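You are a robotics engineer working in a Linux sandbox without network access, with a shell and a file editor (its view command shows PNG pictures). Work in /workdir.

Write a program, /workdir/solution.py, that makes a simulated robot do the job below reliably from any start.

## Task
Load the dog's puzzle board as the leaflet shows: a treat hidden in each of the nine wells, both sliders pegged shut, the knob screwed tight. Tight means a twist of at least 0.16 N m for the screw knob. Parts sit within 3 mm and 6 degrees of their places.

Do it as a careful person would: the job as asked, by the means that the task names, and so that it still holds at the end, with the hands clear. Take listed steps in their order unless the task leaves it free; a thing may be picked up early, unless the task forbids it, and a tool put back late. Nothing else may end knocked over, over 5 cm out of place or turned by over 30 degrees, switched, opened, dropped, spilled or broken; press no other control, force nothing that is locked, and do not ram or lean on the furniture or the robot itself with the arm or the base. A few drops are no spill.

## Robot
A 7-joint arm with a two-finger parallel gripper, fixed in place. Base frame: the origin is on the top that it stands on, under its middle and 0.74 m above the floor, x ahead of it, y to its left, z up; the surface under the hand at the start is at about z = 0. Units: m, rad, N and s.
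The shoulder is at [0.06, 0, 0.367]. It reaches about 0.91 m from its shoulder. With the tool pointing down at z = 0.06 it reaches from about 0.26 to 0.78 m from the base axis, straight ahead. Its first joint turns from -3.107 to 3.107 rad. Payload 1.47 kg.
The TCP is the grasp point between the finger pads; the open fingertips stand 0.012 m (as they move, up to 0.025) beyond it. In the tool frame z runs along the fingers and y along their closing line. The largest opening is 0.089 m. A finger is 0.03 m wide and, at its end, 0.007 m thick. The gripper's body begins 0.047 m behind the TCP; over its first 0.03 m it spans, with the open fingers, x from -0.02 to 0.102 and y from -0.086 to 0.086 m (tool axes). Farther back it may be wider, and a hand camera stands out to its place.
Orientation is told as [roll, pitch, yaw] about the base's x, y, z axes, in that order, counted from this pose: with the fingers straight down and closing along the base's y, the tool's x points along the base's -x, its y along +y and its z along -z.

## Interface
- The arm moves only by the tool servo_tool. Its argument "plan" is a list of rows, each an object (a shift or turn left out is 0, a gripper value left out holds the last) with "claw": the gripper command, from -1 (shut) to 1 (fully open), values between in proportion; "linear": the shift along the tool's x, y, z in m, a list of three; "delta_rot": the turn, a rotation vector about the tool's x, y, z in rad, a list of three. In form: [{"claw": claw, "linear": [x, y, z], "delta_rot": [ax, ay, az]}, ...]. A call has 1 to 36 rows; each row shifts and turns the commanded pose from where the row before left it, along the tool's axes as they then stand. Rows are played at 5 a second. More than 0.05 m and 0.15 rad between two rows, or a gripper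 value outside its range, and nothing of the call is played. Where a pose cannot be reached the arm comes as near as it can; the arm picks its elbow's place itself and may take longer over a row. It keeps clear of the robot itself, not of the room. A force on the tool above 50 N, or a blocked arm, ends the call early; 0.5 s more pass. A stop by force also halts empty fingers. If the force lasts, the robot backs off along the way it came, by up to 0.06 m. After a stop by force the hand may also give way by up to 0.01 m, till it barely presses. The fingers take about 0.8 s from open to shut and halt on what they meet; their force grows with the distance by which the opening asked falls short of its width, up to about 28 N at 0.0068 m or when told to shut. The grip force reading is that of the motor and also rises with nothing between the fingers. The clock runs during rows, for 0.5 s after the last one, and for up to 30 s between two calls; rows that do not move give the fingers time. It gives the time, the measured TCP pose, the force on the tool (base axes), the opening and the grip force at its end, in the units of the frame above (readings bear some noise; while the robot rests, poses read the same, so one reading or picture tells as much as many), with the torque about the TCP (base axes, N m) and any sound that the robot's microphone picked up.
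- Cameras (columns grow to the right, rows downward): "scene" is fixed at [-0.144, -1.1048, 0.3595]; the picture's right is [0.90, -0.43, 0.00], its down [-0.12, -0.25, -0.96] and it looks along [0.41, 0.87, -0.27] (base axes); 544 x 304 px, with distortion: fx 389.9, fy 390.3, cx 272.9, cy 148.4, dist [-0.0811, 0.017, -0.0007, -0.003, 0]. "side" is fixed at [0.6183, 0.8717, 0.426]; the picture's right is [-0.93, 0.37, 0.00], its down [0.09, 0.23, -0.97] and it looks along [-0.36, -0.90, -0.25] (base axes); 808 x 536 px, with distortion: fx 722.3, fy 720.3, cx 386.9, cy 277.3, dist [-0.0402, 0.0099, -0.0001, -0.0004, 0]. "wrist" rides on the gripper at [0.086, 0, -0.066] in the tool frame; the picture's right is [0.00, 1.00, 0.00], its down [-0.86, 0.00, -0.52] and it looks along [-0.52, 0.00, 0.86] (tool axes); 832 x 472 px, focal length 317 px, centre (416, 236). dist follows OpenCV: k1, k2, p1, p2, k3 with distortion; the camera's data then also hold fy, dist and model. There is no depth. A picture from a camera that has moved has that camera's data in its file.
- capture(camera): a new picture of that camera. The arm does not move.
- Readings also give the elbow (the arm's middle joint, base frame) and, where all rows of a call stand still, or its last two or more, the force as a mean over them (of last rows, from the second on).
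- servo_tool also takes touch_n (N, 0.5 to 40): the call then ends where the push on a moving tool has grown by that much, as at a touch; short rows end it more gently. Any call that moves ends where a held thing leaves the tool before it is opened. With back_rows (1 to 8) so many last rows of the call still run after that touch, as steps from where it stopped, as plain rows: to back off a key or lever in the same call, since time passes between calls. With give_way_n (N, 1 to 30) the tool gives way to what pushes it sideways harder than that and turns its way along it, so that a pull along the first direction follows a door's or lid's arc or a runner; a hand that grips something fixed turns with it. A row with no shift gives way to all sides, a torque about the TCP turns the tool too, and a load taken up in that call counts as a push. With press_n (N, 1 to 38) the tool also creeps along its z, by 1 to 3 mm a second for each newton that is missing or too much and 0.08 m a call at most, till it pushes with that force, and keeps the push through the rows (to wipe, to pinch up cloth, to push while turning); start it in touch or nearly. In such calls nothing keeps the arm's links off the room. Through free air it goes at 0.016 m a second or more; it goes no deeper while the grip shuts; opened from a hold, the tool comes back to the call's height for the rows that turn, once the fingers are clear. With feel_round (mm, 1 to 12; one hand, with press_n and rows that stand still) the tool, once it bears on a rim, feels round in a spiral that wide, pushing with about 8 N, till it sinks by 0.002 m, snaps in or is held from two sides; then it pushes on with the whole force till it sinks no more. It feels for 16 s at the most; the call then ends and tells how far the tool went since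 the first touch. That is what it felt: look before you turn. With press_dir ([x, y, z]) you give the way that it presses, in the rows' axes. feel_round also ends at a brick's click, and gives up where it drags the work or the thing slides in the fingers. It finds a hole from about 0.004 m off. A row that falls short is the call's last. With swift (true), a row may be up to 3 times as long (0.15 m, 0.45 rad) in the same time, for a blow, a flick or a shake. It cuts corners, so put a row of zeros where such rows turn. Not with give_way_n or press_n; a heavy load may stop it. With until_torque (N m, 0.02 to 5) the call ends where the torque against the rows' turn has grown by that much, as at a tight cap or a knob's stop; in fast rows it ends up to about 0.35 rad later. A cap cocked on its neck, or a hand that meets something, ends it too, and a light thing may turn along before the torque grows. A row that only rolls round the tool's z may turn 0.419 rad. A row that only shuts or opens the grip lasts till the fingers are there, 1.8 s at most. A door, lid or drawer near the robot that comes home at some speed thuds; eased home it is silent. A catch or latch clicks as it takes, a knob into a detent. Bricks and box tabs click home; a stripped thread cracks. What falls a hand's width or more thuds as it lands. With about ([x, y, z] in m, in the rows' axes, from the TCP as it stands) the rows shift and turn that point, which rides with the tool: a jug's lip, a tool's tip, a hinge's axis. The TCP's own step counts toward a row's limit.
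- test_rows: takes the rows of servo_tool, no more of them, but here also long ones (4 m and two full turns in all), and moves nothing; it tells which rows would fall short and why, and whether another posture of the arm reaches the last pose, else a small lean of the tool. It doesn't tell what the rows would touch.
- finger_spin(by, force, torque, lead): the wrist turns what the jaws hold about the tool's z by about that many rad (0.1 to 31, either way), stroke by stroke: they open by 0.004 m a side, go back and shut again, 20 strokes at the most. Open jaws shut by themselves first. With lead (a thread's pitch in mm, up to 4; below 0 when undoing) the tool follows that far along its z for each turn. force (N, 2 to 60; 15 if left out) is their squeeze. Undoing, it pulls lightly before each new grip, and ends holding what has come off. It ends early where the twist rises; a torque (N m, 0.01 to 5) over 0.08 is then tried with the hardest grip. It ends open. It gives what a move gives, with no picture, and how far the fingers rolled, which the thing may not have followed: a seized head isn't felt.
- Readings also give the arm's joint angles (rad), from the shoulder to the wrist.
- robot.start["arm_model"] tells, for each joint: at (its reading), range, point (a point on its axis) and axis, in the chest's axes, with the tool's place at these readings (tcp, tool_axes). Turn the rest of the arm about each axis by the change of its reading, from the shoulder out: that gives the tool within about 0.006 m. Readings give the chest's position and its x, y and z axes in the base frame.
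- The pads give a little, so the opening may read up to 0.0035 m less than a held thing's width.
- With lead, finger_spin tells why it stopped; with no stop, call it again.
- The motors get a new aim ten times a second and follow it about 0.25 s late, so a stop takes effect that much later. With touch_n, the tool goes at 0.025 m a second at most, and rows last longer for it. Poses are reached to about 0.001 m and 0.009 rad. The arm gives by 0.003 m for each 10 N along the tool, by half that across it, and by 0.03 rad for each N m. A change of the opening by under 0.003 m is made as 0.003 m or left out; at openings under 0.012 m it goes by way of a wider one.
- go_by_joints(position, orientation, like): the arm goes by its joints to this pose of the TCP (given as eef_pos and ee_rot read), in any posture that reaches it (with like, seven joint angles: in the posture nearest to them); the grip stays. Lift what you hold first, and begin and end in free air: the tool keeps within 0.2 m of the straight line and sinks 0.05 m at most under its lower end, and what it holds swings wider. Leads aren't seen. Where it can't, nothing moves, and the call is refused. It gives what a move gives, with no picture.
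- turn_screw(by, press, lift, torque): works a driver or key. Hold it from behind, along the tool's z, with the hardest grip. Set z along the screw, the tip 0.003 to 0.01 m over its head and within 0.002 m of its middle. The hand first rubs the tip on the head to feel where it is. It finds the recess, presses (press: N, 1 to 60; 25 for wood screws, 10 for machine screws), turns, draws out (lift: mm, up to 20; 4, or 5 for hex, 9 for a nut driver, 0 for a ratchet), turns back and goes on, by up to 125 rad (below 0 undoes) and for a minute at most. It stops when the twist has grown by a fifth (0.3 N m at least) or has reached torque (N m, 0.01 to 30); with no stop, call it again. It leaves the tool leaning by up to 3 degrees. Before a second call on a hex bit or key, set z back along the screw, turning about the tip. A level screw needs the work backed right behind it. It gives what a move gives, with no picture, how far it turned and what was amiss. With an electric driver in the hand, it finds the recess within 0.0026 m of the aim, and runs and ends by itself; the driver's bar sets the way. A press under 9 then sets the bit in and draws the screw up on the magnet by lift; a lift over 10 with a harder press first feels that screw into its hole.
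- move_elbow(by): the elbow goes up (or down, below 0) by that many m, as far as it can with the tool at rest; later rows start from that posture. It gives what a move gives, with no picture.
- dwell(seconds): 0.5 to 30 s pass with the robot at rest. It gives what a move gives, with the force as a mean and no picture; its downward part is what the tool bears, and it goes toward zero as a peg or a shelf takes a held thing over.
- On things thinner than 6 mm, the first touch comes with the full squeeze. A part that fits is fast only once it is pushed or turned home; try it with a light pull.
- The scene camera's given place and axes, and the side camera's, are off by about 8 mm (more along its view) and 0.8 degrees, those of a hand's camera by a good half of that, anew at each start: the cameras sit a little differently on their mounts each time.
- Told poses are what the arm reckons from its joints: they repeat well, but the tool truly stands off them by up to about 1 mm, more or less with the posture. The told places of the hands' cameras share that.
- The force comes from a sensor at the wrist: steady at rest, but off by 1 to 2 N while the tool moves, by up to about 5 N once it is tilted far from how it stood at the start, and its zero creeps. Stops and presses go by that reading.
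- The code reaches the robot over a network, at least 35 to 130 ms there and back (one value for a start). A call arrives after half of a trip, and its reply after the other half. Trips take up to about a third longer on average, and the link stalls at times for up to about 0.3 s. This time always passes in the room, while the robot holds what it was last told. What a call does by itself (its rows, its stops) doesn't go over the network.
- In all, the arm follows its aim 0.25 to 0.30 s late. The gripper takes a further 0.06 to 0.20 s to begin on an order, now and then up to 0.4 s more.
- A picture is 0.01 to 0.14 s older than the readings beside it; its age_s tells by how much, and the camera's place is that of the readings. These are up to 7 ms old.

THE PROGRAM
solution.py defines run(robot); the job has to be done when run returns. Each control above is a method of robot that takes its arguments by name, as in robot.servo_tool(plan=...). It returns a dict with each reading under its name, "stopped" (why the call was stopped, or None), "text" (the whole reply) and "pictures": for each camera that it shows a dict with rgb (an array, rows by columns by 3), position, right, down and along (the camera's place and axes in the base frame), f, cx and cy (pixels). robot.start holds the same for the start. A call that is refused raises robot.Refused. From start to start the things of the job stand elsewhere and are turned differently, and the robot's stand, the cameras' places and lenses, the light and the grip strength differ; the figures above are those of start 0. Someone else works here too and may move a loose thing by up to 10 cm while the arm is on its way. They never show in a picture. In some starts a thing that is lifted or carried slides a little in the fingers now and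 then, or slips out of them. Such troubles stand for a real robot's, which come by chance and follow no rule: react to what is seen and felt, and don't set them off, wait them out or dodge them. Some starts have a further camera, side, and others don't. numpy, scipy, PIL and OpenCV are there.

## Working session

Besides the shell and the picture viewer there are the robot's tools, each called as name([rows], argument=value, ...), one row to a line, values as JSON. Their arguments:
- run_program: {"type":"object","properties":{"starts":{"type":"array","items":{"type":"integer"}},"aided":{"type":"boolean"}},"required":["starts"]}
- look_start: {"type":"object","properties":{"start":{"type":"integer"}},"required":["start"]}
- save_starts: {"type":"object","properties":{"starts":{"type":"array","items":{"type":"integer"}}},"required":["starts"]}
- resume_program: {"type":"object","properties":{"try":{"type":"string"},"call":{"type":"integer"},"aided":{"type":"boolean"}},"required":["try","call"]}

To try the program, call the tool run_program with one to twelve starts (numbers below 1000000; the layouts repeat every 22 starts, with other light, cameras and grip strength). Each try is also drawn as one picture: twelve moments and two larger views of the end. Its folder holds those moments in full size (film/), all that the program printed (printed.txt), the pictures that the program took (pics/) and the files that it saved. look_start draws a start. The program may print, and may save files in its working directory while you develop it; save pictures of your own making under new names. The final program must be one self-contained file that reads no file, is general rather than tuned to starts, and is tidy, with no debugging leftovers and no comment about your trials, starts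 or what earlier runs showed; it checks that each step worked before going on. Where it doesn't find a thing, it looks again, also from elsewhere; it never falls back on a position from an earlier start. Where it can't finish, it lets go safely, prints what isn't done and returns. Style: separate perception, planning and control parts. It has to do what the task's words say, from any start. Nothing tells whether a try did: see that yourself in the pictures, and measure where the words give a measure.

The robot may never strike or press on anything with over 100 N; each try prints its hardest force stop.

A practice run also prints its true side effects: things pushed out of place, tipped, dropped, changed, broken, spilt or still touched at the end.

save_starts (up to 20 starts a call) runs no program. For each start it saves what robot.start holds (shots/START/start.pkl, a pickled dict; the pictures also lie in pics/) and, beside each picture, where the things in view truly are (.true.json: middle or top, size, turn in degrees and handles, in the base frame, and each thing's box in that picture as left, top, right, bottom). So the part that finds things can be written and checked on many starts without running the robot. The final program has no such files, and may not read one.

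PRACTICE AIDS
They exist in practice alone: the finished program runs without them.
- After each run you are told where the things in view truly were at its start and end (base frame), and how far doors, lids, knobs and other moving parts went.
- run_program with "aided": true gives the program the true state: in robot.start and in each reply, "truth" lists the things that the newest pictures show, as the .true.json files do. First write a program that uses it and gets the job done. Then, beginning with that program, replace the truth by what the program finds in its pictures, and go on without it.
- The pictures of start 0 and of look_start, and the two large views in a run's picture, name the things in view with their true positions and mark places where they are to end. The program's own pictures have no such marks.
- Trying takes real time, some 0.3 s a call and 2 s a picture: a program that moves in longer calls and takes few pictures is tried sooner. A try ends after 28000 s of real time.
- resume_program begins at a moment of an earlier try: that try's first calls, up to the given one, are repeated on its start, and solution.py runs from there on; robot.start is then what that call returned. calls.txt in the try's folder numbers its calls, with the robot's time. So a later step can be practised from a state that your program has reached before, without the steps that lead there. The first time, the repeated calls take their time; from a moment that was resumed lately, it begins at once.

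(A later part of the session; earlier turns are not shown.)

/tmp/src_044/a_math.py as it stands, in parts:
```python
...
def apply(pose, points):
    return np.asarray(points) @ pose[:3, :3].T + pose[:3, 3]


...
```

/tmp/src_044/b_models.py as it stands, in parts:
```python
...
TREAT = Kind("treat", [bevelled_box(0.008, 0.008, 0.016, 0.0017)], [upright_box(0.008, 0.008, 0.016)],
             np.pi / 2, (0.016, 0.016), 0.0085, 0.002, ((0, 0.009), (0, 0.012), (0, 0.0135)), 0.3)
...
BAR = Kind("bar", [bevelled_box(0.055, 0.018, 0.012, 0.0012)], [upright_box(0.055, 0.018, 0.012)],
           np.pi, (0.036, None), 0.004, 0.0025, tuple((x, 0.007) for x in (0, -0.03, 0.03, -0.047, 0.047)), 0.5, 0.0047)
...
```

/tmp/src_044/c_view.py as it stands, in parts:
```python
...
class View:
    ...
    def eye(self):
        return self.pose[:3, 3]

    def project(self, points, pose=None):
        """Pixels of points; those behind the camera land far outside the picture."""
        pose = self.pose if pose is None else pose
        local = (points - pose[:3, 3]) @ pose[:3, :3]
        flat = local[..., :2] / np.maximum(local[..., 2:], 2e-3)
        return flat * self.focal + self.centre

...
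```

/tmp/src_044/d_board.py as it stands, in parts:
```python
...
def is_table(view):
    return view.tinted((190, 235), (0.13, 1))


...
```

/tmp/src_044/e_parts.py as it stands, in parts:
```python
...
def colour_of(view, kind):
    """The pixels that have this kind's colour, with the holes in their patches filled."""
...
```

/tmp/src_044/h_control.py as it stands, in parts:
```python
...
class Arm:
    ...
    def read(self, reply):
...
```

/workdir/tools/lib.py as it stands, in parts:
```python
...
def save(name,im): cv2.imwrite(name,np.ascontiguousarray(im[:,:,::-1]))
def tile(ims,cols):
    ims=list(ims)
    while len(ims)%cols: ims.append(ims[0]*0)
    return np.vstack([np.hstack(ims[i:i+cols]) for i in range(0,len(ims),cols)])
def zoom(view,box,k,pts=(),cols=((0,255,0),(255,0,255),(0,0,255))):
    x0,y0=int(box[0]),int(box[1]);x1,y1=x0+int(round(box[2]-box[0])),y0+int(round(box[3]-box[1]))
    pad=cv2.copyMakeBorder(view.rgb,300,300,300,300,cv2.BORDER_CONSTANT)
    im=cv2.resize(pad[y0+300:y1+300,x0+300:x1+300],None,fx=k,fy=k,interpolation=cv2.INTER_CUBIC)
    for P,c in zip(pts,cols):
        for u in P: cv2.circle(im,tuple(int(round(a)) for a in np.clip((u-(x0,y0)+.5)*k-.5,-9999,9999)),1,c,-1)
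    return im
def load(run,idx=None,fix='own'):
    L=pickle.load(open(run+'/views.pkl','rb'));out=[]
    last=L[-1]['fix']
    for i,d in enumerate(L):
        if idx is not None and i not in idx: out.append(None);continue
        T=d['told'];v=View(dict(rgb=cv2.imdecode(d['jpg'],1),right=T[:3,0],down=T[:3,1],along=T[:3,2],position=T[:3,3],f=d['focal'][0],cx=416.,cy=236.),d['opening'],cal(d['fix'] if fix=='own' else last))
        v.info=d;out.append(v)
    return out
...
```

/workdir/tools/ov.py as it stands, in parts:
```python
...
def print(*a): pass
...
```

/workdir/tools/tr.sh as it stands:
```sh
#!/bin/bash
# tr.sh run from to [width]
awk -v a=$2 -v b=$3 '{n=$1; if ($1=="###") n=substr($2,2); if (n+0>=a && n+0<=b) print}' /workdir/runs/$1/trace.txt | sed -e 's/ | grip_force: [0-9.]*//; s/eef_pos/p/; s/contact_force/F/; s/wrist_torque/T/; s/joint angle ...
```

```bash
cd /workdir; cat > /tmp/v1.py <<'E'
exec(open('/workdir/tools/lib.py').read())
ims=[]
for run,idx in (('2011',(57,59)),('2013',(82,84)),('2031',(58,60))):
    V=load('/workdir/runs/044_start'+run,idx)
    for i in idx:
        v=V[i]; c=v.project(apply(v.info['board'],(0,-0.004,0.06)))
        ims.append(zoom(v,(c[0]-110,c[1]-80,c[0]+110,c[1]+80),2))
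V=load('/workdir/runs/044_start2018',(7,8,9))
for i in (7,8,9): ims.append(cv2.resize(V[i].rgb,(440,320),interpolation=cv2.INTER_AREA))
save('/tmp/a.png',tile(ims,3))
E
python3 /tmp/v1.py
```

```text
(no output)
```

View /tmp/a.png

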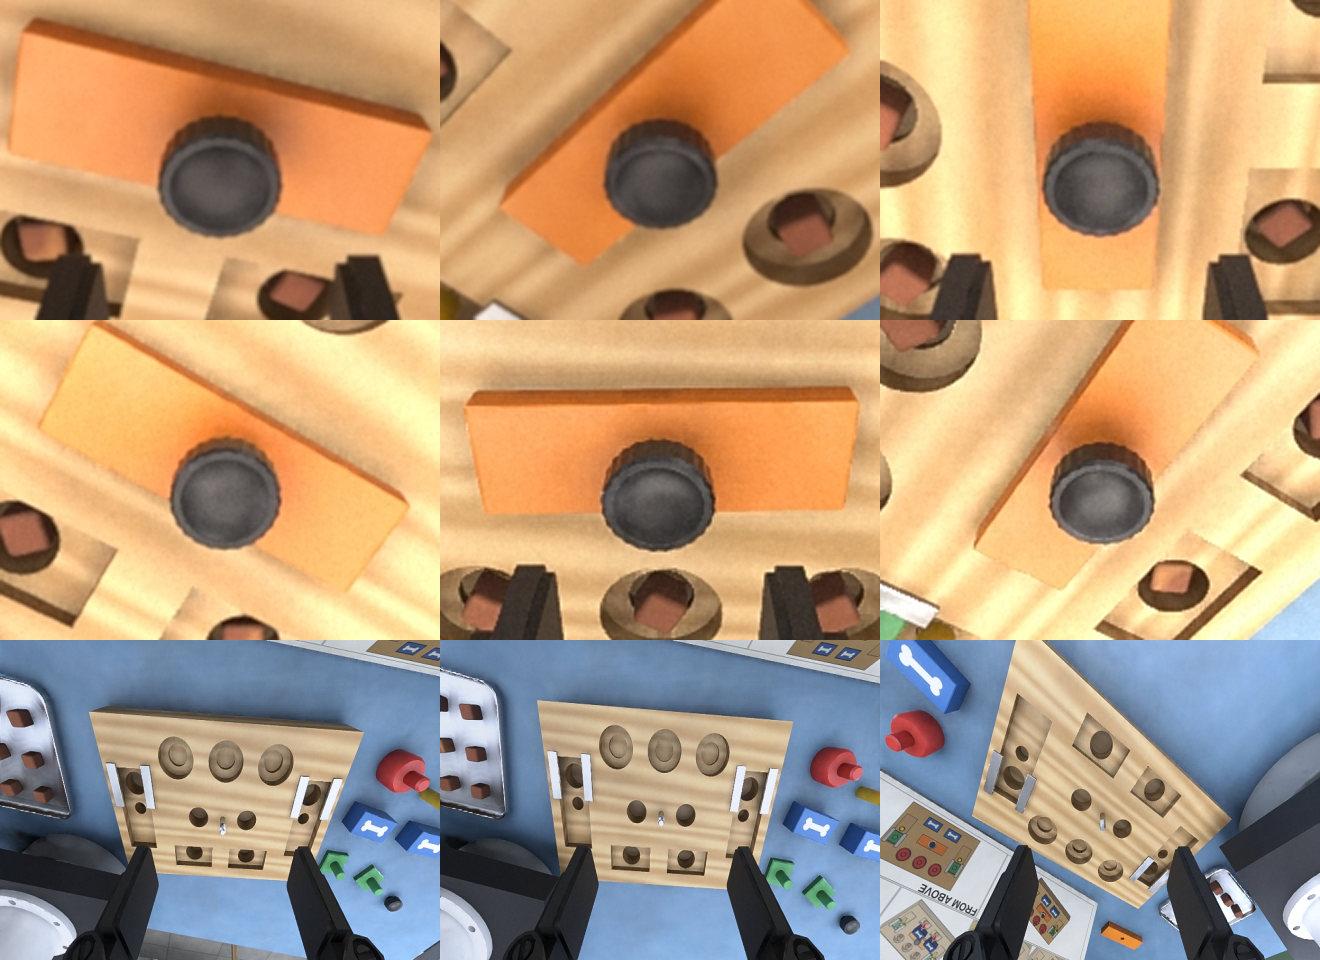

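```bash
cd /workdir; df -h /workdir | tail -1; ls -d runs/*/views.pkl | wc -l; cat > /tmp/v2.py <<'E'
exec(open('/workdir/tools/lib.py').read())
V=load('/workdir/runs/044_start2018',range(9),'last')
print(V[8].info['state']['table'].round(2).tolist())
for i in range(7): print(i,V[i].eye.round(2),V[i].info['call'])
ims=[cv2.resize(V[i].rgb,None,fx=.55,fy=.55,interpolation=cv2.INTER_AREA) for i in range(3)]+[cv2.resize(np.dstack([is_table(V[i])*255,colour_of(V[i],TREAT)*255,colour_of(V[i],BAR)*255]).astype(np.uint8),None,fx=.55,fy=.55,interpolation=cv2.INTER_AREA) for i in range(3)]
save('/tmp/a.png',tile(ims,3))
E
python3 /tmp/v2.py; tools/tr.sh 044_start2018 1 12 260
```

```text
/dev/vda        252G   13G   69G  16% /
125
[[0.71, -0.48], [0.39, -0.08], [0.37, -0.06], [0.31, -0.01], [0.11, -0.01], [-0.11, -0.07], [-0.12, -0.4], [-0.12, -0.91], [0.43, -0.91], [0.55, -0.85], [0.59, -0.83], [0.7, -0.77], [0.71, -0.76]]
0 [ 0.39 -0.38  0.49] 3
1 [ 0.36 -0.57  0.5 ] 6
2 [ 0.4  -0.37  0.49] 9
3 [ 0.16 -0.31  0.23] 13
4 [ 0.34 -0.32  0.21] 16
5 [ 0.35 -0.17  0.23] 19
6 [ 0.43 -0.58  0.26] 23
1 {'plan': 4,'claw': 1.0} -> p: [0.3136,-0.2957,0.4002] | r: [0.002,0.0,0.0] | F: [-0.1,0.1,-0.1] | T: [-0.02,-0.01,0.0] | o: 0.0888 | J: [-0.949,-0.302,0.075,2.138,0.024,1.306,2.258]
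2 go_by_joints {'position': [0.3464597287913018,-0.33397728033627344,0.4],'orientation': [2.220446049250313e-16,0.2999999999999998,2.2797564794365783],'like': [-0.8618593129500838,-0.35745417602430707,-7.525033301993223e-05,2.283917208947298,8.483994928785886e
3 capture {'camera': 'wrist'} -> pic 0 None
4 test_rows {'plan': 6} -> every row is in reach
5 {'plan': 6} -> p: [0.3412,-0.5305,0.3996] | r: [-0.002,0.499,2.058] | F: [0.0,-0.4,-0.1] | T: [0.05,-0.01,0.02] | o: 0.0888 | J: [-0.953,0.07,-0.134,1.943,0.019,0.632,-0.012]
6 capture {'camera': 'wrist'} -> pic 1 None
7 test_rows {'plan': 6} -> every row is in reach
8 {'plan': 6} -> p: [0.3545,-0.3244,0.4] | r: [0.0,0.309,2.311] | F: [-0.1,-0.1,0.0] | T: [0.03,-0.01,0.01] | o: 0.0888 | J: [-0.86,-0.37,0.024,2.299,0.014,0.906,-0.014]
9 capture {'camera': 'wrist'} -> pic 2 None
10 test_rows {'plan': 15} -> every row is in reach
11 {'plan': 15,'claw': 1.0} -> p: [0.2388,-0.2663,0.167] | r: [-0.002,-0.005,0.521] | F: [0.0,-0.1,0.2] | T: [0.01,0.01,0.0] | o: 0.0888 | J: [-1.164,-0.185,0.194,2.772,0.077,0.552,1.581]
12 go_by_joints {'position': [0.23848179509965006,-0.26679455843542793,0.1672753351248559],'orientation': [-0.0020000000000000573,-0.004999999999999893,0.5210000000000001],'like': [-0.8700354072526334,-0.18314079705329275,-0.1189102062787453,2.772476528459816,
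```

View /tmp/a.png

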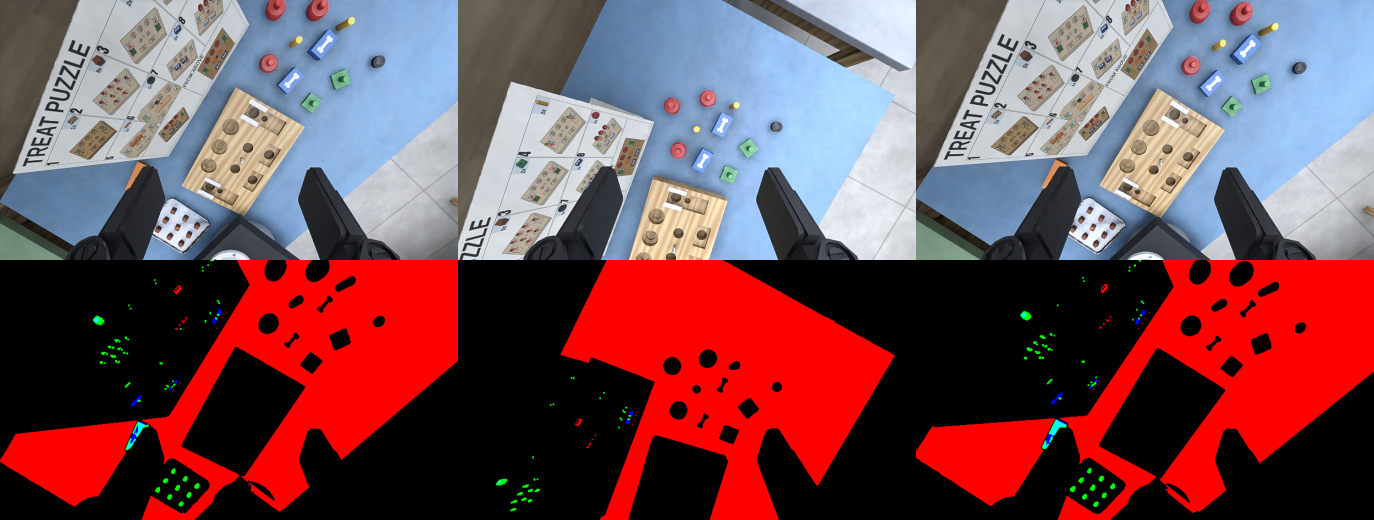

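```bash
cd /workdir && wc -l src/*.py && cat src/f_scene.py
```

```text
   124 src/a_math.py
   210 src/b_models.py
   174 src/c_view.py
   221 src/d_board.py
   291 src/e_parts.py
   172 src/f_scene.py
   570 src/g_plan.py
    99 src/h_control.py
   734 src/i_job.py
  2595 total


# =============================================================================
# Perception: what is known about the table
# =============================================================================

class Scene:
    def __init__(self):
        self.board = self.leaflet = self.wall = self.table = None
        self.loose = []
        self.filled = []
        self.last_seen = {}  # for each kind, where one of them went missing
        self.overviews = []

    def parts(self, kind):
        return [thing for thing in self.loose if thing.kind is kind]

    def forget(self, thing):
        self.loose.remove(thing)
        self.last_seen[thing.kind] = thing.pose[:3, 3]

    def ground(self, carved=False):
        """What a part may lie on: the table, the board and the parts in their seats."""
        if self.board is None:
            return [TABLE]
        board = [CarvedBoard(self.board) if carved and body is BOARD_SLAB else body.at(self.board)
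                 for body in BOARD_BODY]
        seated = [body.at(self.board @ seat.home()) for seat in self.filled for body in seat.kind.bodies]
        return [TABLE] + board + seated

    def obstacles(self, but=None, carved=False):
        found = self.ground(carved) + ROBOT_BODY
        found += [] if self.leaflet is None else [LEAFLET_BODY.at(self.leaflet)]
        found += [] if self.wall is None else [self.wall]
        return found + [body.at(t.pose) for t in self.loose if t is not but for body in t.kind.bodies]

    def map_room(self, views):
        self.overviews = views
        self.leaflet = find_leaflet(views, self.board)
        self.table, border = find_table(views)
        self.wall = find_wall(self.table, border, self.board)

    def table_points(self, spacing, inset):
        """A grid of points on the table, so far inside its edges."""
        grid = cuboid(np.arange(*WORK_AREA[0], spacing), np.arange(*WORK_AREA[1], spacing), (0.0,))
        return grid[polygon_distance(grid[:, :2], self.table) < -inset]

    def bare_points(self, room):
        """Points of the table with that much bare top round them."""
        points = self.table_points(0.03, room)
        discs = points[:, None] + np.vstack([ring(room, 0, 16), ring(room / 2, 0, 8)])
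        bare = np.zeros(discs.shape[:2], bool)
        for view in self.overviews:
            pixels = view.project(discs)
            bare |= view.inside(pixels) & view.lookup(is_table(view), pixels)
        low = [o for o in self.obstacles() if o is not TABLE]
        return points[bare.all(1) & (np.min([o.distance(points + (0, 0, 0.01)) for o in low], axis=0) > room)]

    def fixtures(self, view):
        """The pixels that the robot and the leaflet cover."""
        hulls = [body.corners() for body in ROBOT_BODY]
        if self.leaflet is not None:
            hulls.append(LEAFLET_BODY.at(self.leaflet).corners())
        return view.fingers | view.silhouette(hulls, 2)

    def covers(self, view, board, kinds=KINDS):
        """The pixels that the parts of these kinds on the board cover."""
        seats = [seat for seat in self.filled if seat.kind is not TREAT and seat.kind in kinds]
        return view.silhouette([hull for seat in seats for hull in seat.kind.at(board @ seat.home())], 4)

    def track_board(self, view, hidden):
        """The board as this view has it, or None; a shift of the board is taken over."""
        hidden = hidden | self.fixtures(view)
        if board_edges(view, self.board, 2, hidden).sought < 90 and is_wood(view).mean() < 0.08:
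            return None
        board = find_board(view, self.board, lambda pose: hidden | self.covers(view, pose))
        if board is not None:
            self.board = levelled(board)
        return board

    def seated(self, view, board, seat):
        """The pose of the part that this view shows in a seat, or None."""
        if board is None:
            return None
        if seat.kind is TREAT:
            return board @ seat.home() if holds_treat(view, board, seat, view.fingers) else None
        above = [s for s in self.filled if s.floor + s.kind.height > seat.floor + 0.013 and s.kind is not seat.kind]
        hulls = [hull for s in above for hull in s.kind.at(board @ s.home())]
        hulls += [rail.at(board).corners() for rail in RAILS if seat.slide]
        return find_in_seat(view, board, seat, view.fingers | view.silhouette(hulls, 2) & ~colour_of(view, seat.kind))

    def shows_filled(self, view, board, seat):
        """Whether this view shows a seat's part right in its place."""
        pose = self.seated(view, board, seat)
        if pose is None:
            return False
        error = inverse(board @ seat.home()) @ pose
        return norm(error[:2, 3]) < 0.0026 and (not seat.keyed or abs(yaw_of(error)) < 0.09)

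    def shows_entered(self, view, board, seat):
        """The same, but a slider may be anywhere in its channel and the knob anywhere on its post."""
        if seat.slide:
            return self.seated(view, board, seat) is not None
        heights = (0.007, 0.0105, 0.0035, 0.0) if seat.kind is KNOB else (0.0,)
        return any(self.shows_filled(view, board, replace(seat, floor=seat.floor + height)) for height in heights)

    def floor_finder(self, view):
        """A function that tells the height of what is under a part at a pixel: the board, the tray or the table."""
        table = is_table(view)

        def floor_at(pixel, kind):
            if BOARD_SLAB.at(self.board).distance(view.on_plane(pixel, BOARD_TOP + 0.005)) < 0.006:
                return BOARD_TOP
            around = view.project(view.on_plane(pixel, 0.01) + ring(0.022, 0.0))
            return TRAY_FLOOR if kind is TREAT and view.lookup(table, around).mean() < 0.5 else 0.0

        return floor_at

    def explained(self, view, kind, things):
        """The pixels that the fixtures, the filled wells, the seated parts of a kind and these things account for."""
        hulls = [hull for thing in things for hull in thing.kind.at(thing.pose)]
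        hulls += [apply(self.board @ seat.home(), lathe((WELL_RADIUS, 0), (WELL_RADIUS, TREAT.height)))
                  for seat in self.filled if seat.kind is TREAT]
        return self.fixtures(view) | self.covers(view, self.board, [kind]) | view.silhouette(hulls, 3)

    def unexplained(self, view, kind, known):
        """The patches of a kind's colour over the table that none of the known things accounts for."""
        found = patches(view, kind, self.explained(view, kind, known), self.floor_finder(view))
        return [(mask, place) for mask, place in found if polygon_distance(place[None, :2], self.table) < 0.02]

    def notice(self, view, hidden):
        """Brings the things that stand on the table up to date: adds, moves and forgets them."""
        hidden = hidden | self.fixtures(view)
        for thing in [thing for thing in self.loose if thing.stray]:
            shown, coloured = coverage(view, thing.kind, thing.pose, hidden)
            if shown > 0.7 and coloured < 0.2:
                self.forget(thing)
            elif shown > 0.3 and coloured > 0.55:
                thing.seen_in = view
            hidden = hidden | view.silhouette(thing.kind.at(thing.pose), 4)
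        hidden = hidden | self.covers(view, self.board) | view.silhouette([BOARD_SLAB.at(self.board).corners()], 1)
        admit_glare(view, hidden)
        floor_at = self.floor_finder(view)
        for kind in KINDS:
            found = [pose for pose in find_parts(view, kind, hidden, floor_at) if self.plausible(view, kind, pose)]
            poses, taken = list(found), view.silhouette([hull for pose in found for hull in kind.at(pose)], 2)
            for thing in [thing for thing in self.parts(kind) if not thing.stray]:
                distances = [gap(pose, thing.pose) for pose in poses]
                if min(distances, default=1) < 0.016:
                    pose = poses.pop(int(np.argmin(distances)))
                    change = wrap(yaw_of(pose) - yaw_of(thing.pose), kind.period) if kind.period else 0.0
                    thing.pose, thing.seen_in = flat_pose(*pose[:3, 3], yaw_of(thing.pose) + change), view
                    thing.sightings += 1
                elif is_gone(view, thing, hidden, taken) or any(gap(pose, thing.pose) < 0.016 for pose in found):
                    self.forget(thing)
            least_shown = 0.95 if kind is KNOB else 0.0
            self.loose += [Thing(kind, pose, view) for pose in poses
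                           if coverage(view, kind, pose, hidden)[0] > least_shown]
            hidden = hidden | view.silhouette([hull for t in self.parts(kind) for hull in kind.at(t.pose)], 2)

    def plausible(self, view, kind, pose):
        """Whether a find is on the table, near and not seen too flatly.

        The knob, dark as a shadow, needs table round it.
        """
        far = norm(pose[:3, 3] - view.eye) > min(0.7, 2.5 * view.eye[2])
        if far or polygon_distance(pose[None, :2, 3], self.table) > 0.02:
            return False
        if kind is KNOB:
            around = view.project(apply(pose, ring(0.03, 0.0)))
            return (view.lookup(is_table(view) & ~view.fingers, around) & view.inside(around)).mean() > 0.4
        return pose[2, 3] < BOARD_TOP and (kind is not BLOCK or bone_shown(view, pose) > -0.7)
```

```bash
cd /workdir && cat src/i_job.py | head -c 29000
```

```text
# =============================================================================
# Control: moving and looking with the scene in mind
# =============================================================================

HIGH = 0.40
PARALLAX = 0.25  # the least angle between two views that place a part together


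@dataclass(eq=False)
class Load:
    """The part in the hand, its pose in the tool's frame, the jaws' opening on it and the failures with it."""
    kind: Kind
    held: np.ndarray
    opening: float
    misses: int = 0
    bumped: bool = False


class Mover:
    """Gets the hand about without touching anything, and keeps the scene up to date."""

    def __init__(self, robot):
        self.arm = Arm(robot)
        self.scene = Scene()
        self.load = self.lost = None
        self.vain_searches = 0
        self.stuck = False  # the latest journey didn't get to its goal

    def balls(self, opening=None):
        balls = [hand_balls(self.arm.opening)] + ([] if opening is None else [hand_balls(opening)])
        return np.vstack(balls + ([load_balls(self.load.kind, self.load.held)] if self.load else []))

    def room_at(self, poses):
        return clearances(np.array(poses), self.balls(), self.scene.obstacles()).min()

    def travel(self, goal, opening=None, slack=0.5):
        """Goes to a pose by a clear way. Tells whether there was one. A bad posture may get worse by slack."""
        arm, obstacles = self.arm, self.scene.obstacles()
        limit = max(TOO_AWKWARD, arm.joints.awkwardness(arm.posture, obstacles) + slack)
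        way, self.stuck = self.best_way(goal, opening, limit), True
        if way is None:
            return False
        while way:
            self.ease_posture(way[:LOOKAHEAD])
            _, length, cost = arm.joints.leg(arm.posture, way, obstacles)
            if cost > limit:
                raise Setback("the arm can't go on from this posture")
            self.go_along(way[:length], opening)
            way = way[length:]
        self.stuck = False
        self.ease_posture()
        return True

    def best_way(self, goal, opening, limit):
        """The first clear way on which the arm stands easily, else a more awkward one within the limit, or None."""
        arm, obstacles, others = self.arm, self.scene.obstacles(), []
        for way in itertools.islice(routes(arm.tool, goal, self.balls(opening), obstacles), 0, 20, 2):
            cost = arm.joints.rehearse(arm.posture, way, obstacles)
            if cost < 0.6 and arm.can_follow(way):
                return way
            if 0.6 <= cost < limit:
                others.append((cost + 0.1 * len(others), way))
        return next((way for _, way in sorted(others, key=lambda other: other[0]) if arm.can_follow(way)), None)

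    def go_along(self, poses, opening):
        """Follows poses through free air; an arm that is stopped on the way goes back along it."""
        arm, passed = self.arm, [self.arm.tool] + poses
        arrived, reason = arm.follow(poses, opening), arm.stopped
        self.check_load()
        if not arrived:
            reached = int(np.argmin([np.abs(pose - arm.tool).sum() for pose in passed]))
            arm.follow(passed[:max(reached, 1)][::-1])
            self.check_load()
            raise Setback(f"the arm stopped on its way ({reason})")

    def ease_posture(self, ahead=()):
        """Swings the elbow to where it suits the tool's pose and those ahead, if the hand has room to sway a little."""
        arm, room = self.arm, self.room_at([self.arm.tool])
        if room > 0.006:
            arm.swing_elbow(arm.joints.best_swing(arm.posture, ahead, self.scene.obstacles()), min(room / 2, 0.012))
            self.check_load()

    def check_load(self):
        if self.load and (self.arm.opening < self.load.opening - 0.006 or "left the tool" in (self.arm.stopped or "")):
            kind, self.load = self.load.kind, None
            self.lose(kind, apply(self.arm.tool, (0, 0, 0.02)))
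            raise Setback(f"the {kind.name} slipped out of the fingers")

    def lose(self, kind, place):
        """Notes a part that lies in an unknown way about there, to be looked for before anything else."""
        self.scene.last_seen[kind] = place * (1, 1, 0)
        self.lost = kind

    def stand_off(self):
        """Goes high up, and there takes the arm's easiest posture."""
        arm, azimuth = self.arm, polar(self.arm.tool[:3, 3])[1]
        goals = [hand_pose(from_polar(radius, azimuth + more, 0.36), azimuth + more, 0.2)
                 for more in (0, 0.3, -0.3, 0.6, -0.6) for radius in (0.42, 0.52)]
        goals = [goal for goal in goals if self.room_at([goal]) > 0.055]
        if not any(self.travel(goal, slack=4.0) for goal in goals[:4]):
            rise = straight(arm.tool, raised(arm.tool, max(0.0, 0.3 - arm.tool[2, 3])))
            if self.room_at(rise) > 0:
                arm.follow(rise, touch_n=8)
        self.stuck = False
        for goal in sorted(goals, key=lambda goal: gap(goal, arm.tool)):
            if self.room_at(arm.joints.between(arm.posture, arm.joints.easiest(goal))) > 0.05:
                arm.change_posture(goal)
                return self.check_load()

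    def observe(self):
        """Takes a picture and learns from it. Gives the picture and the board as that has it."""
        view = self.arm.look()
        self.check_load()
        if not view.calibrated:
            return view, find_board(view, self.scene.board)
        hidden = np.zeros(view.shape, bool)
        if self.load:
            held = fit_held(view, self.load.kind, self.load.held, self.load.bumped)
            self.load.held = self.load.held if held is None else held
            hidden = view.silhouette(self.load.kind.at(view.tool @ self.load.held), 6)
        board = self.scene.track_board(view, hidden)
        self.scene.notice(view, hidden)
        return view, board

    def look_at(self, target, distance, swivelled=None, lean=None, suits=lambda pose: True):
        """Observes a place, if a pose that suits allows, with the hand about so swivelled and leaning."""
        def wish(pose):
            weight, wanted = (0.3, swivel(self.arm.tool)) if swivelled is None else (3, swivelled)
            return weight * abs(swivel(pose) - wanted) + (0 if lean is None else 6 * abs(hand_angles(pose)[1] - lean))

        opening = None if self.load else FULL_OPENING
        poses = viewpoints(np.asarray(target, float), distance, self.balls(opening), self.scene.obstacles(), wish)
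        for pose in list(filter(suits, poses))[:4]:
            if self.travel(pose, opening):
                return self.observe()
        return None, None

    def search_board(self):
        """Looks down from high up, first at the start and then from farther along the table."""
        arm = self.arm
        radius, azimuth = polar(arm.tool[:3, 3])
        radius = np.clip(radius, 0.44, 0.48)
        arm.line(raised(arm.tool, max(0.0, HIGH - arm.tool[2, 3])), opening=FULL_OPENING)
        arm.change_posture(hand_pose(from_polar(radius, azimuth, HIGH), azimuth, 0.3))
        views, left = [], [azimuth + 0.4 * k for k in (1, -1, 2, -2, 3, -3, 4, -4)]
        while True:
            views.append(arm.look())
            arm.calibration = rough_balance(views[-1])
            views[-1].correct(arm.calibration)
            board = find_board(views[-1])
            if board is not None:
                return levelled(board), views
            table = find_table(views)[0]
            inward = [a for a in left
                      if abs(a) < 2.4 and polygon_distance(from_polar(radius, a, 0)[None, :2], table) < -0.12]
            if not inward:
                raise Setback("the board isn't in sight")
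            left.remove(inward[0])
            self.travel(hand_pose(from_polar(radius, inward[0], HIGH), inward[0], 0.3))

    def overview(self):
        """High views of the board and of the table beyond both its ends."""
        spots = [apply(self.scene.board, (x, 0.06, 0)) for x in (-0.27, 0.02, 0.33)]
        spots.sort(key=lambda spot: polar(spot)[1])
        if norm(spots[0] - self.arm.tool[:3, 3]) > norm(spots[-1] - self.arm.tool[:3, 3]):
            spots.reverse()
        views = []
        for radius, azimuth in map(polar, spots):
            lean = float(np.interp(radius, (0.25, 0.55), (0.2, 0.5)))
            if self.travel(hand_pose(from_polar(np.clip(radius + 0.06, 0.44, 0.60), azimuth, HIGH), azimuth, lean)):
                views.append(self.arm.look())
        return views

    def survey(self):
        """Finds the board, the room's fixtures, the camera's calibration and the loose parts."""
        arm, scene = self.arm, self.scene
        scene.board, first = self.search_board()
        scene.map_room(first)
        seen = [(view, find_board(view, scene.board)) for view in self.overview()]
        scene.board = next((levelled(board) for _, board in seen[::-1] if board is not None), scene.board)
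        scene.map_room(first + [view for view, _ in seen])
        for swivelled, distance in ((-1.7, 0.23), (0.0, 0.20), (1.7, 0.23)):
            seen.append(self.look_at(apply(scene.board, (0, 0.03, BOARD_TOP)), distance, swivelled, 0.0))
        sightings = [(view, board) for view, board in seen if board is not None]
        if len(sightings) < 4:
            raise Setback("the board wasn't seen from enough sides")
        calibration, board, errors = calibrate(sightings)
        print('calibrated', calibration.mount[:3, 3] * 1e3, calibration.gains, errors * 1e3)  #DBG
        if errors.max() > 0.0035:
            raise Setback("the board didn't stay in one place")
        arm.calibration, scene.board = calibration, board
        for view in first:
            view.correct(calibration)
        for view in (view for view, _ in seen if view is not None):
            view.correct(calibration)
            scene.notice(view, view.fingers)
        for side in (1, -1):
            places = [t.pose[:3, 3] for t in scene.loose if side * apply(inverse(board), t.pose[:3, 3])[0] > 0]
            if places:
                self.look_at(np.mean(places, axis=0), 0.3, lean=0.0)
        print('loose', [len(scene.parts(k)) for k in KINDS])  #DBG

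    def refind_board(self):
        """Looks for a board that isn't where it was, from higher up and from several sides."""
        for distance, swivelled in ((0.3, None), (0.38, 0.0), (0.38, 1.2), (0.38, -1.2)):
            if self.look_at(self.scene.board[:3, 3], distance, swivelled)[1] is not None:
                return
        raise Setback("the board isn't in sight")

    def search(self, kind):
        """Looks for one more part of a kind: first where one went missing, then all over the table."""
        scene = self.scene
        origin, known, tried = scene.last_seen.get(kind, scene.board[:3, 3]), list(scene.loose), []

        def nearest_first(places):
            return sorted(places, key=lambda place: norm(place - origin))

        spots = nearest_first(spot for spot in scene.table_points(0.2, 0.0) if 0.15 < polar(spot)[0] < 0.9)
        for spot, swivelled in [(origin, None), (origin, 1.2), (origin, -1.2)] + [(spot, None) for spot in spots]:
            view, board = self.look_at(spot, 0.28, swivelled)
            if view is None:
                continue
            for seat in SEATS:
                if seat.kind is kind and seat not in scene.filled and scene.shows_entered(view, board, seat):
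                    return scene.filled.append(seat)
            known = [thing for thing in scene.loose if thing in known or thing.kind is not kind]
            places = [thing.pose[:3, 3] for thing in scene.parts(kind) if thing not in known]
            places += nearest_first(place for _, place in scene.unexplained(view, kind, scene.loose))
            for place in places:
                if all(norm(place - other) > 0.025 for other in tried):
                    tried.append(place)
                    if self.examine(kind, place, known):
                        return
            if any(thing not in known for thing in scene.parts(kind)):
                return
        self.vain_searches += 1
        raise Setback(f"no {kind.name} is in sight")

    def examine(self, kind, place, known):
        """Looks at a place from several sides to learn how the part there lies. Tells whether one does."""
        scene, sights, masks = self.scene, [], []

        def from_new_side(pose):
            ray = unit((pose @ CAMERA_MOUNT)[:3, 3] - place)
            return all(ray @ unit(view.eye - place) < np.cos(PARALLAX) for view, _ in sights)

        for aim, distance, swivelled in close_looks(place, np.copysign(1.4, swivel(self.arm.tool))):
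            view, _ = self.look_at(aim, distance, swivelled, -0.1, from_new_side)
            found = [] if view is None else scene.unexplained(view, kind, known)
            found = [patch for patch in found if norm(patch[1] - place) < 0.04]
            if found:
                masks.append(min(found, key=lambda patch: norm(patch[1] - place))[0])
                sights.append((view, (scene.explained(view, kind, known) | other_colours(view, kind)) & ~masks[-1]))
            elif view is not None and not masks and distance > 0.2:
                return False
            if len(sights) == 3:
                break
        if len(sights) < 2:
            return False
        pose = fit_stray(kind, sights, masks, scene.ground(carved=True))
        if pose is None:
            return False
        scene.loose = [t for t in scene.loose if t in known or gap(t.pose, pose) > 0.04]
        stands = tilt_of(pose) == 0 and pose[2, 3] < 0.002 + TRAY_FLOOR * (kind is TREAT)
        scene.loose.append(Thing(kind, pose, sights[-1][0], stray=not stands))
        return True

    def views_of(self, seat):
        """Pictures of a seat, each with the board as it has it: one from here, then more from other sides."""
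        yield self.observe()
        for swivelled, lean in ((0.0, 0.3), (1.3, 0.1), (-1.3, 0.1), (0.0, -0.3)):
            yield self.look_at(apply(self.scene.board, (seat.x, seat.y, BOARD_TOP)), 0.2, swivelled, lean)

    def confirm(self, seat, shows):
        """Whether one of the pictures of a seat passes this test."""
        return any(shows(view, board, seat) for view, board in self.views_of(seat))


# =============================================================================
# Control: taking and putting
# =============================================================================

TWIST = 0.22  # N m: a margin over the 0.16 that counts as tight
MISSES_IN_ONE_GRIP = 2  # after these a part is set down and taken anew
STROKES = 60  # at most; 24 whole ones take the knob down its thread


class Handler(Mover):
    def hover(self, grips):
        """Brings the open hand over the first of these grips that the arm gets to. Gives that grip, or None."""
        return next((grip for grip in grips[:6] if self.travel(grip.tool(HOVER), grip.width + JAW_PLAY)), None)

    def take(self, grips):
        """Takes a loose thing by one of these grips. Tells whether there was a way to one."""
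        grip = self.hover(grips)
        if grip is None:
            return False
        thing = grip.thing
        self.sight(thing)
        if not grip.has_room(self.scene.obstacles(thing, carved=True)):
            raise Setback(f"something is in the way at the {thing.kind.name}")
        self.close_on(grip)
        if thing.stray and not self.ease_out(grip):
            self.back_off(grip, f"the {thing.kind.name} doesn't come free")
        self.scene.loose.remove(thing)
        self.arm.line(shift(*(grip.back * HOVER)) @ self.arm.tool, 0.02)
        self.check_load()
        return True

    def sight(self, thing):
        """Measures the thing under the hand anew."""
        expected, name = thing.pose, thing.kind.name
        view, _ = self.observe()
        if thing.seen_in is not view:
            for swivelled, lean in ((0.8, 0.3), (-0.8, -0.2)):
                view, _ = self.look_at(expected[:3, 3], 0.2, swivelled, lean)
                if thing.seen_in is view or thing not in self.scene.loose:
                    break
            thing.misses += 1
            if thing in self.scene.loose and thing.seen_in is not view:
                self.scene.forget(thing)
            raise Setback(f"the {name} wasn't seen where it had been")
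        print('  take', thing.pose[:3, 3], 'off', round(gap(expected, thing.pose) * 1e3, 1), round(np.degrees(norm(rotvec(inverse(expected) @ thing.pose)))), 'swivel/lean', round(swivel(view.tool), 2), round(hand_angles(view.tool)[1], 2), self.arm.reply['joint angles'])  #DBG
        if gap(expected, thing.pose) > 0.006 or norm(rotvec(inverse(expected) @ thing.pose)) > 0.2:
            raise Setback(f"the {name} lies otherwise than it seemed")

    def close_on(self, grip):
        """Comes down on a thing from above its grip and shuts the jaws on it."""
        arm, kind = self.arm, grip.thing.kind
        arm.line(grip.tool(kind.height - kind.tips + 0.008), 0.02)
        arm.line(grip.tool(), 0.003, touch_n=6)
        if (arm.tool - grip.tool())[:3, 3] @ grip.back > 0.003:
            self.back_off(grip, f"the fingers met something at the {kind.name}")
        arm.jaws(0.0)
        offset = (inverse(arm.tool) @ grip.tool())[:3, 3]
        print('  gripped', arm.opening, arm.reply['grip_force'], offset * 1e3)  #DBG
        if not -0.0055 < arm.opening - grip.width < 0.002:
            self.back_off(grip, f"the jaws didn't close on the {kind.name}")
        self.load = Load(kind, shift(offset[0], 0, offset[2]) @ inverse(squared(kind, grip.pose)), arm.opening)

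    def ease_out(self, grip):
        """Draws a gripped thing gently out of where it lies. Tells whether it came; if not, it is back there."""
        start = self.arm.tool
        if self.arm.line(shift(*(grip.back * 0.012)) @ start, 0.003, touch_n=8):
            return True
        self.arm.line(start, 0.003, touch_n=8)
        return False

    def back_off(self, grip, reason):
        self.load = None
        grip.thing.misses += 1
        grip.thing.failed.append(grip.pose)
        self.arm.jaws(grip.width + JAW_PLAY)
        self.arm.line(shift(*(grip.back * HOVER)) @ self.arm.tool, 0.02)
        raise Setback(reason)

    def let_go(self, back=UP, play=0.010):
        arm = self.arm
        opening, self.load = self.load.opening + play, None
        arm.jaws(opening)
        arm.line(shift(*(unit(back + 0.3 * UP) * (HOVER + 0.005))) @ arm.tool, 0.02)

    def lower_and_let_go(self):
        self.arm.line(raised(self.arm.tool, -self.arm.tool[2, 3]), 0.003, touch_n=4)
        self.let_go(-self.arm.tool[:3, 2])

    def set_down(self):
        """Sets the load down on a free spot of the table, as upright as the grip allows."""
        arm, scene, load = self.arm, self.scene, self.load
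        tool, points = standing_pose(load.kind, load.held), scene.bare_points(0.075)
        places = resting_places(points, tool, arm.tool, self.balls(), scene.obstacles()) if len(points) else []
        place = next((place for place in places[:6] if self.travel(raised(place, 0.03))), None)
        if place is None:
            raise Setback(f"no way to set the {load.kind.name} down")
        self.observe()
        arm.line(raised(place, 0.012), 0.02)
        arm.line(raised(place, -0.008), 0.002, touch_n=3)
        self.check_load()
        pose = arm.tool @ load.held
        print('  set down', pose[:3, 3], round(np.degrees(tilt_of(pose))), 'lean', hand_angles(arm.tool)[1], (arm.tool - place)[2, 3] * 1e3)  #DBG
        self.let_go(-arm.tool[:3, 2])
        if tilt_of(pose) < 0.1:
            scene.loose.append(Thing(load.kind, levelled(pose)))
        else:
            self.lose(load.kind, pose[:3, 3])

    def aim_at(self, seat, load):
        """Hovers over the seat and measures the board and the load. Gives the part's pose over the seat, at z = 0."""
        scene, board, refound = self.scene, self.scene.board, False
        height = shift(z=max(seat.rim, RAIL_TOP) + 0.014)
        for _ in range(5):
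            yaw = best_turn(seat, board, load.held, load.opening, scene.obstacles())
            if yaw is None or not self.travel(board @ seat.entry(0) @ turn(z=yaw) @ height @ inverse(load.held)):
                raise Setback(f"no way to the place of the {seat.name}")
            view, board = self.observe()
            if board is None and not refound:
                self.refind_board()
                board, refound = scene.board, True
                continue
            board = scene.board if board is None else board
            print('  aim', board[:3, 3], round(np.degrees(yaw_of(board)), 2), 'swivel', round(swivel(view.tool), 2), self.arm.reply['joint angles'])  #DBG
            entry = board @ seat.entry(0) @ turn(z=yaw)
            error = inverse(entry @ height) @ view.tool @ load.held
            if norm(error[:3, 3]) < 0.007 and norm(rotvec(error)) < 0.06:
                return board, entry
        raise Setback(f"the {seat.name} won't come over its place")

    def put(self, seat):
        """Brings the load into its seat and lets go of it there."""
        load = self.load
        board, entry = self.aim_at(seat, load)
        if seat.kind is KNOB and (norm(load.held[:2, 3]) > 0.0016 or tilt_of(turn(x=np.pi) @ load.held) > 0.05):
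            load.misses = MISSES_IN_ONE_GRIP
            raise Setback("the knob sits off the hand's axis")
        grip = inverse(board @ seat.entry(0)) @ entry @ inverse(load.held)
        if dips_in(seat, grip, load.opening):
            self.insert(seat, entry, seat.rim - DIP)
            return self.let_go(play=DIP_PLAY)
        if seat.kind is TREAT:
            self.hold_over(entry @ shift(z=release_height(seat, board, grip, load.opening)) @ inverse(load.held))
        else:
            self.insert(seat, entry, seat.floor + THREAD_LENGTH * (seat.kind is KNOB))
        if seat.slide:
            self.slide_shut(seat, board)
        if seat.kind is KNOB:
            self.start_thread()
        self.let_go()

    def hold_over(self, goal):
        """Brings a treat down to where it is let fall into its well."""
        arm = self.arm
        arm.settle(raised(goal, 0.006))
        arm.line(goal, 0.003, touch_n=4)
        self.check_load()
        print('  down', (arm.tool - goal)[:3, 3] * 1e3, bool(arm.stopped))  #DBG
        if arm.tool[2, 3] > goal[2, 3] + 0.003:
            self.withdraw("the treat met the rim of its well")

    def withdraw(self, reason):
        self.arm.line(raised(self.arm.tool, 0.035), 0.004, touch_n=15)
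        self.check_load()
        raise Setback(reason)

    def insert(self, seat, entry, bottom):
        """Lowers the load into its seat; where it meets the rim, looks at it and tries a little aside."""
        arm, load, aimed = self.arm, self.load, self.load.held
        for probe in probes(seat, 0.0011 * load.misses):
            over, goal = (entry @ probe @ shift(z=z) @ inverse(load.held) for z in (seat.rim + 0.005, bottom))
            arm.settle(over)
            if self.push_home(goal, seat.rim - bottom):
                return
            load.bumped = True
            if not arm.line(raised(arm.tool, over[2, 3] + 0.003 - arm.tool[2, 3]), 0.002, touch_n=12):
                break
            self.observe()
            if norm(rotvec(inverse(aimed) @ load.held)) > 0.06:
                break
        self.withdraw(f"the {seat.name} didn't go in")

    def push_home(self, goal, depth):
        """Goes down to the goal, so far under a rim. A part that is past the rim and rubs is pushed on harder.

        One that stops firmly a little early, well past the rim, hangs lower in the fingers than it seemed and is home.
        """
        arm, aim, enough = self.arm, goal, min(0.0016, depth / 4)
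        for step, force in ((0.002, 6), (0.001, 9), (0.001, 11), (0.001, 11), (0.001, 11)):
            arm.line(raised(aim, -0.001), step, touch_n=force)
            self.check_load()
            print('  down', (arm.tool - goal)[:3, 3] * 1e3, bool(arm.stopped), arm.force)  #DBG
            left = arm.tool[2, 3] - goal[2, 3]
            if left < enough or force > 6 and left > depth - 0.003:
                break
            aim = raised(arm.tool, -left)
        return left < np.clip(depth - 0.0045, enough, 0.005)

    def slide_shut(self, seat, board):
        """Runs a slider along its channel, just off the floor, to its place under the rails."""
        arm, along = self.arm, board[:3, 1]

        def left():
            return (board @ seat.home() - arm.tool @ self.load.held)[:3, 3] @ along

        floor = arm.tool[2, 3]
        for lift in (0.0006, 0.0006, 0.0, 0.001, -0.001, 0.0):
            begin = raised(arm.tool, floor + lift - arm.tool[2, 3])
            arm.follow(straight(begin, shift(*(along * left())) @ begin, 0.004), touch_n=8)
            self.check_load()
            print('  slide', round(left() * 1e3, 1), arm.force, bool(arm.stopped))  #DBG
            if abs(left()) < (0.002 if arm.stopped else 0.001):
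                return
        arm.line(shift(*(along * (left() + seat.slide))) @ arm.tool, 0.004, touch_n=12)
        self.withdraw("the slider didn't run shut")

    def start_thread(self):
        """Turns the knob under a light press until two pulls show that its thread has caught."""
        arm = self.arm
        first = arm.tool
        for press in (0.0007, 0.0012, 0.0017):
            arm.twist(stroke(first, press), TWIST)
            self.check_load()
            seated = arm.tool
            if all(self.bears_pull(seated, force) for force in (4, 6)):
                return
            arm.line(raised(first, 0.002), 0.002)
            arm.line(first, 0.001, touch_n=5)
        self.withdraw("the knob's thread didn't catch")

    def bears_pull(self, seated, force):
        """Whether the load stays down when it is pulled up with this force. If so, the hand is back where it was."""
        arm = self.arm
        arm.line(raised(seated, 0.005), 0.0005, touch_n=force)
        print('  thread', (arm.tool - seated)[:3, 3] * 1e3, arm.stopped and arm.stopped[:70])  #DBG
        if not arm.stopped or arm.tool[2, 3] > seated[2, 3] + 0.0025:
            return False
        arm.follow([seated])
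        return True

    def screw_down(self):
        """Turns the knob stroke by stroke until it bears the twist. Tells whether it does; None if it isn't there."""
        arm, width = self.arm, KNOB.widths[0]
        grip = raised(grip_pose(KNOB, 0.0) @ shift(z=-tip_reach(width)), 0.001)
        _, entry = self.aim_at(KNOB_SEAT, Load(KNOB, inverse(grip), width))
        start = entry @ shift(z=KNOB_SEAT.floor) @ grip
        arm.jaws(width + JAW_PLAY)
        arm.line(raised(start, 0.018), 0.01)
        tight = None
        if arm.line(start, 0.003, touch_n=6):
            tight = self.make_strokes(start, width)
        arm.line(raised(arm.tool, HOVER), 0.02)
        return tight

    def make_strokes(self, start, width):
        """The knob is tight once it has stopped one stroke and, in a new grip, a slow turn right at its beginning.

        Strokes that a sideways force stops show that the hand is off the knob's axis; a few of them end the attempt.
        """
        arm, posture, resisted, hindered = self.arm, self.arm.posture, False, 0
        for _ in range(STROKES):
            arm.hop(start, posture)
            arm.settle(start)
            arm.jaws(0.0)
            if abs(arm.opening - width) > 0.004:
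                arm.jaws(width + JAW_PLAY)
                return None
            gripped = arm.tool
            poses = [gripped @ turn(z=0.01 * k) for k in range(1, 16)] if resisted else stroke(gripped, 0.0003)
            again, resisted = resisted, arm.twist(poses, TWIST)
            print('  stroke', (gripped - start)[:3, 3] * 1e3, (arm.tool - start)[:3, 3] * 1e3, round(rotvec(inverse(gripped) @ arm.tool)[2], 3), arm.force, arm.reply['wrist_torque'], arm.reply['joint angles'], arm.stopped and arm.stopped[:50])  #DBG
            hindered += bool(arm.stopped) and not resisted
            arm.jaws(width + JAW_PLAY)
            if resisted and again:
                return True
            if hindered > 2:
                break
        return False


# =============================================================================
# The job
# =============================================================================

ATTEMPTS = 16  # for each step
VAIN_SEARCHES = 3  # of the whole table, in all
FAILED_FITS = (ValueError, cv2.error)  # what a fit to a useless picture may raise


class Job(Handler):
    def __init__(self, robot):
        super().__init__(robot)
        self.shut, self.trims, self.tight = [], Counter(), False
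        self.misplaced = None  # after the last look: the locked parts that aren't in their places

    def grips(self, kind, plan):
        """The grips that plan finds on the loose things of a kind; things and grips t
```

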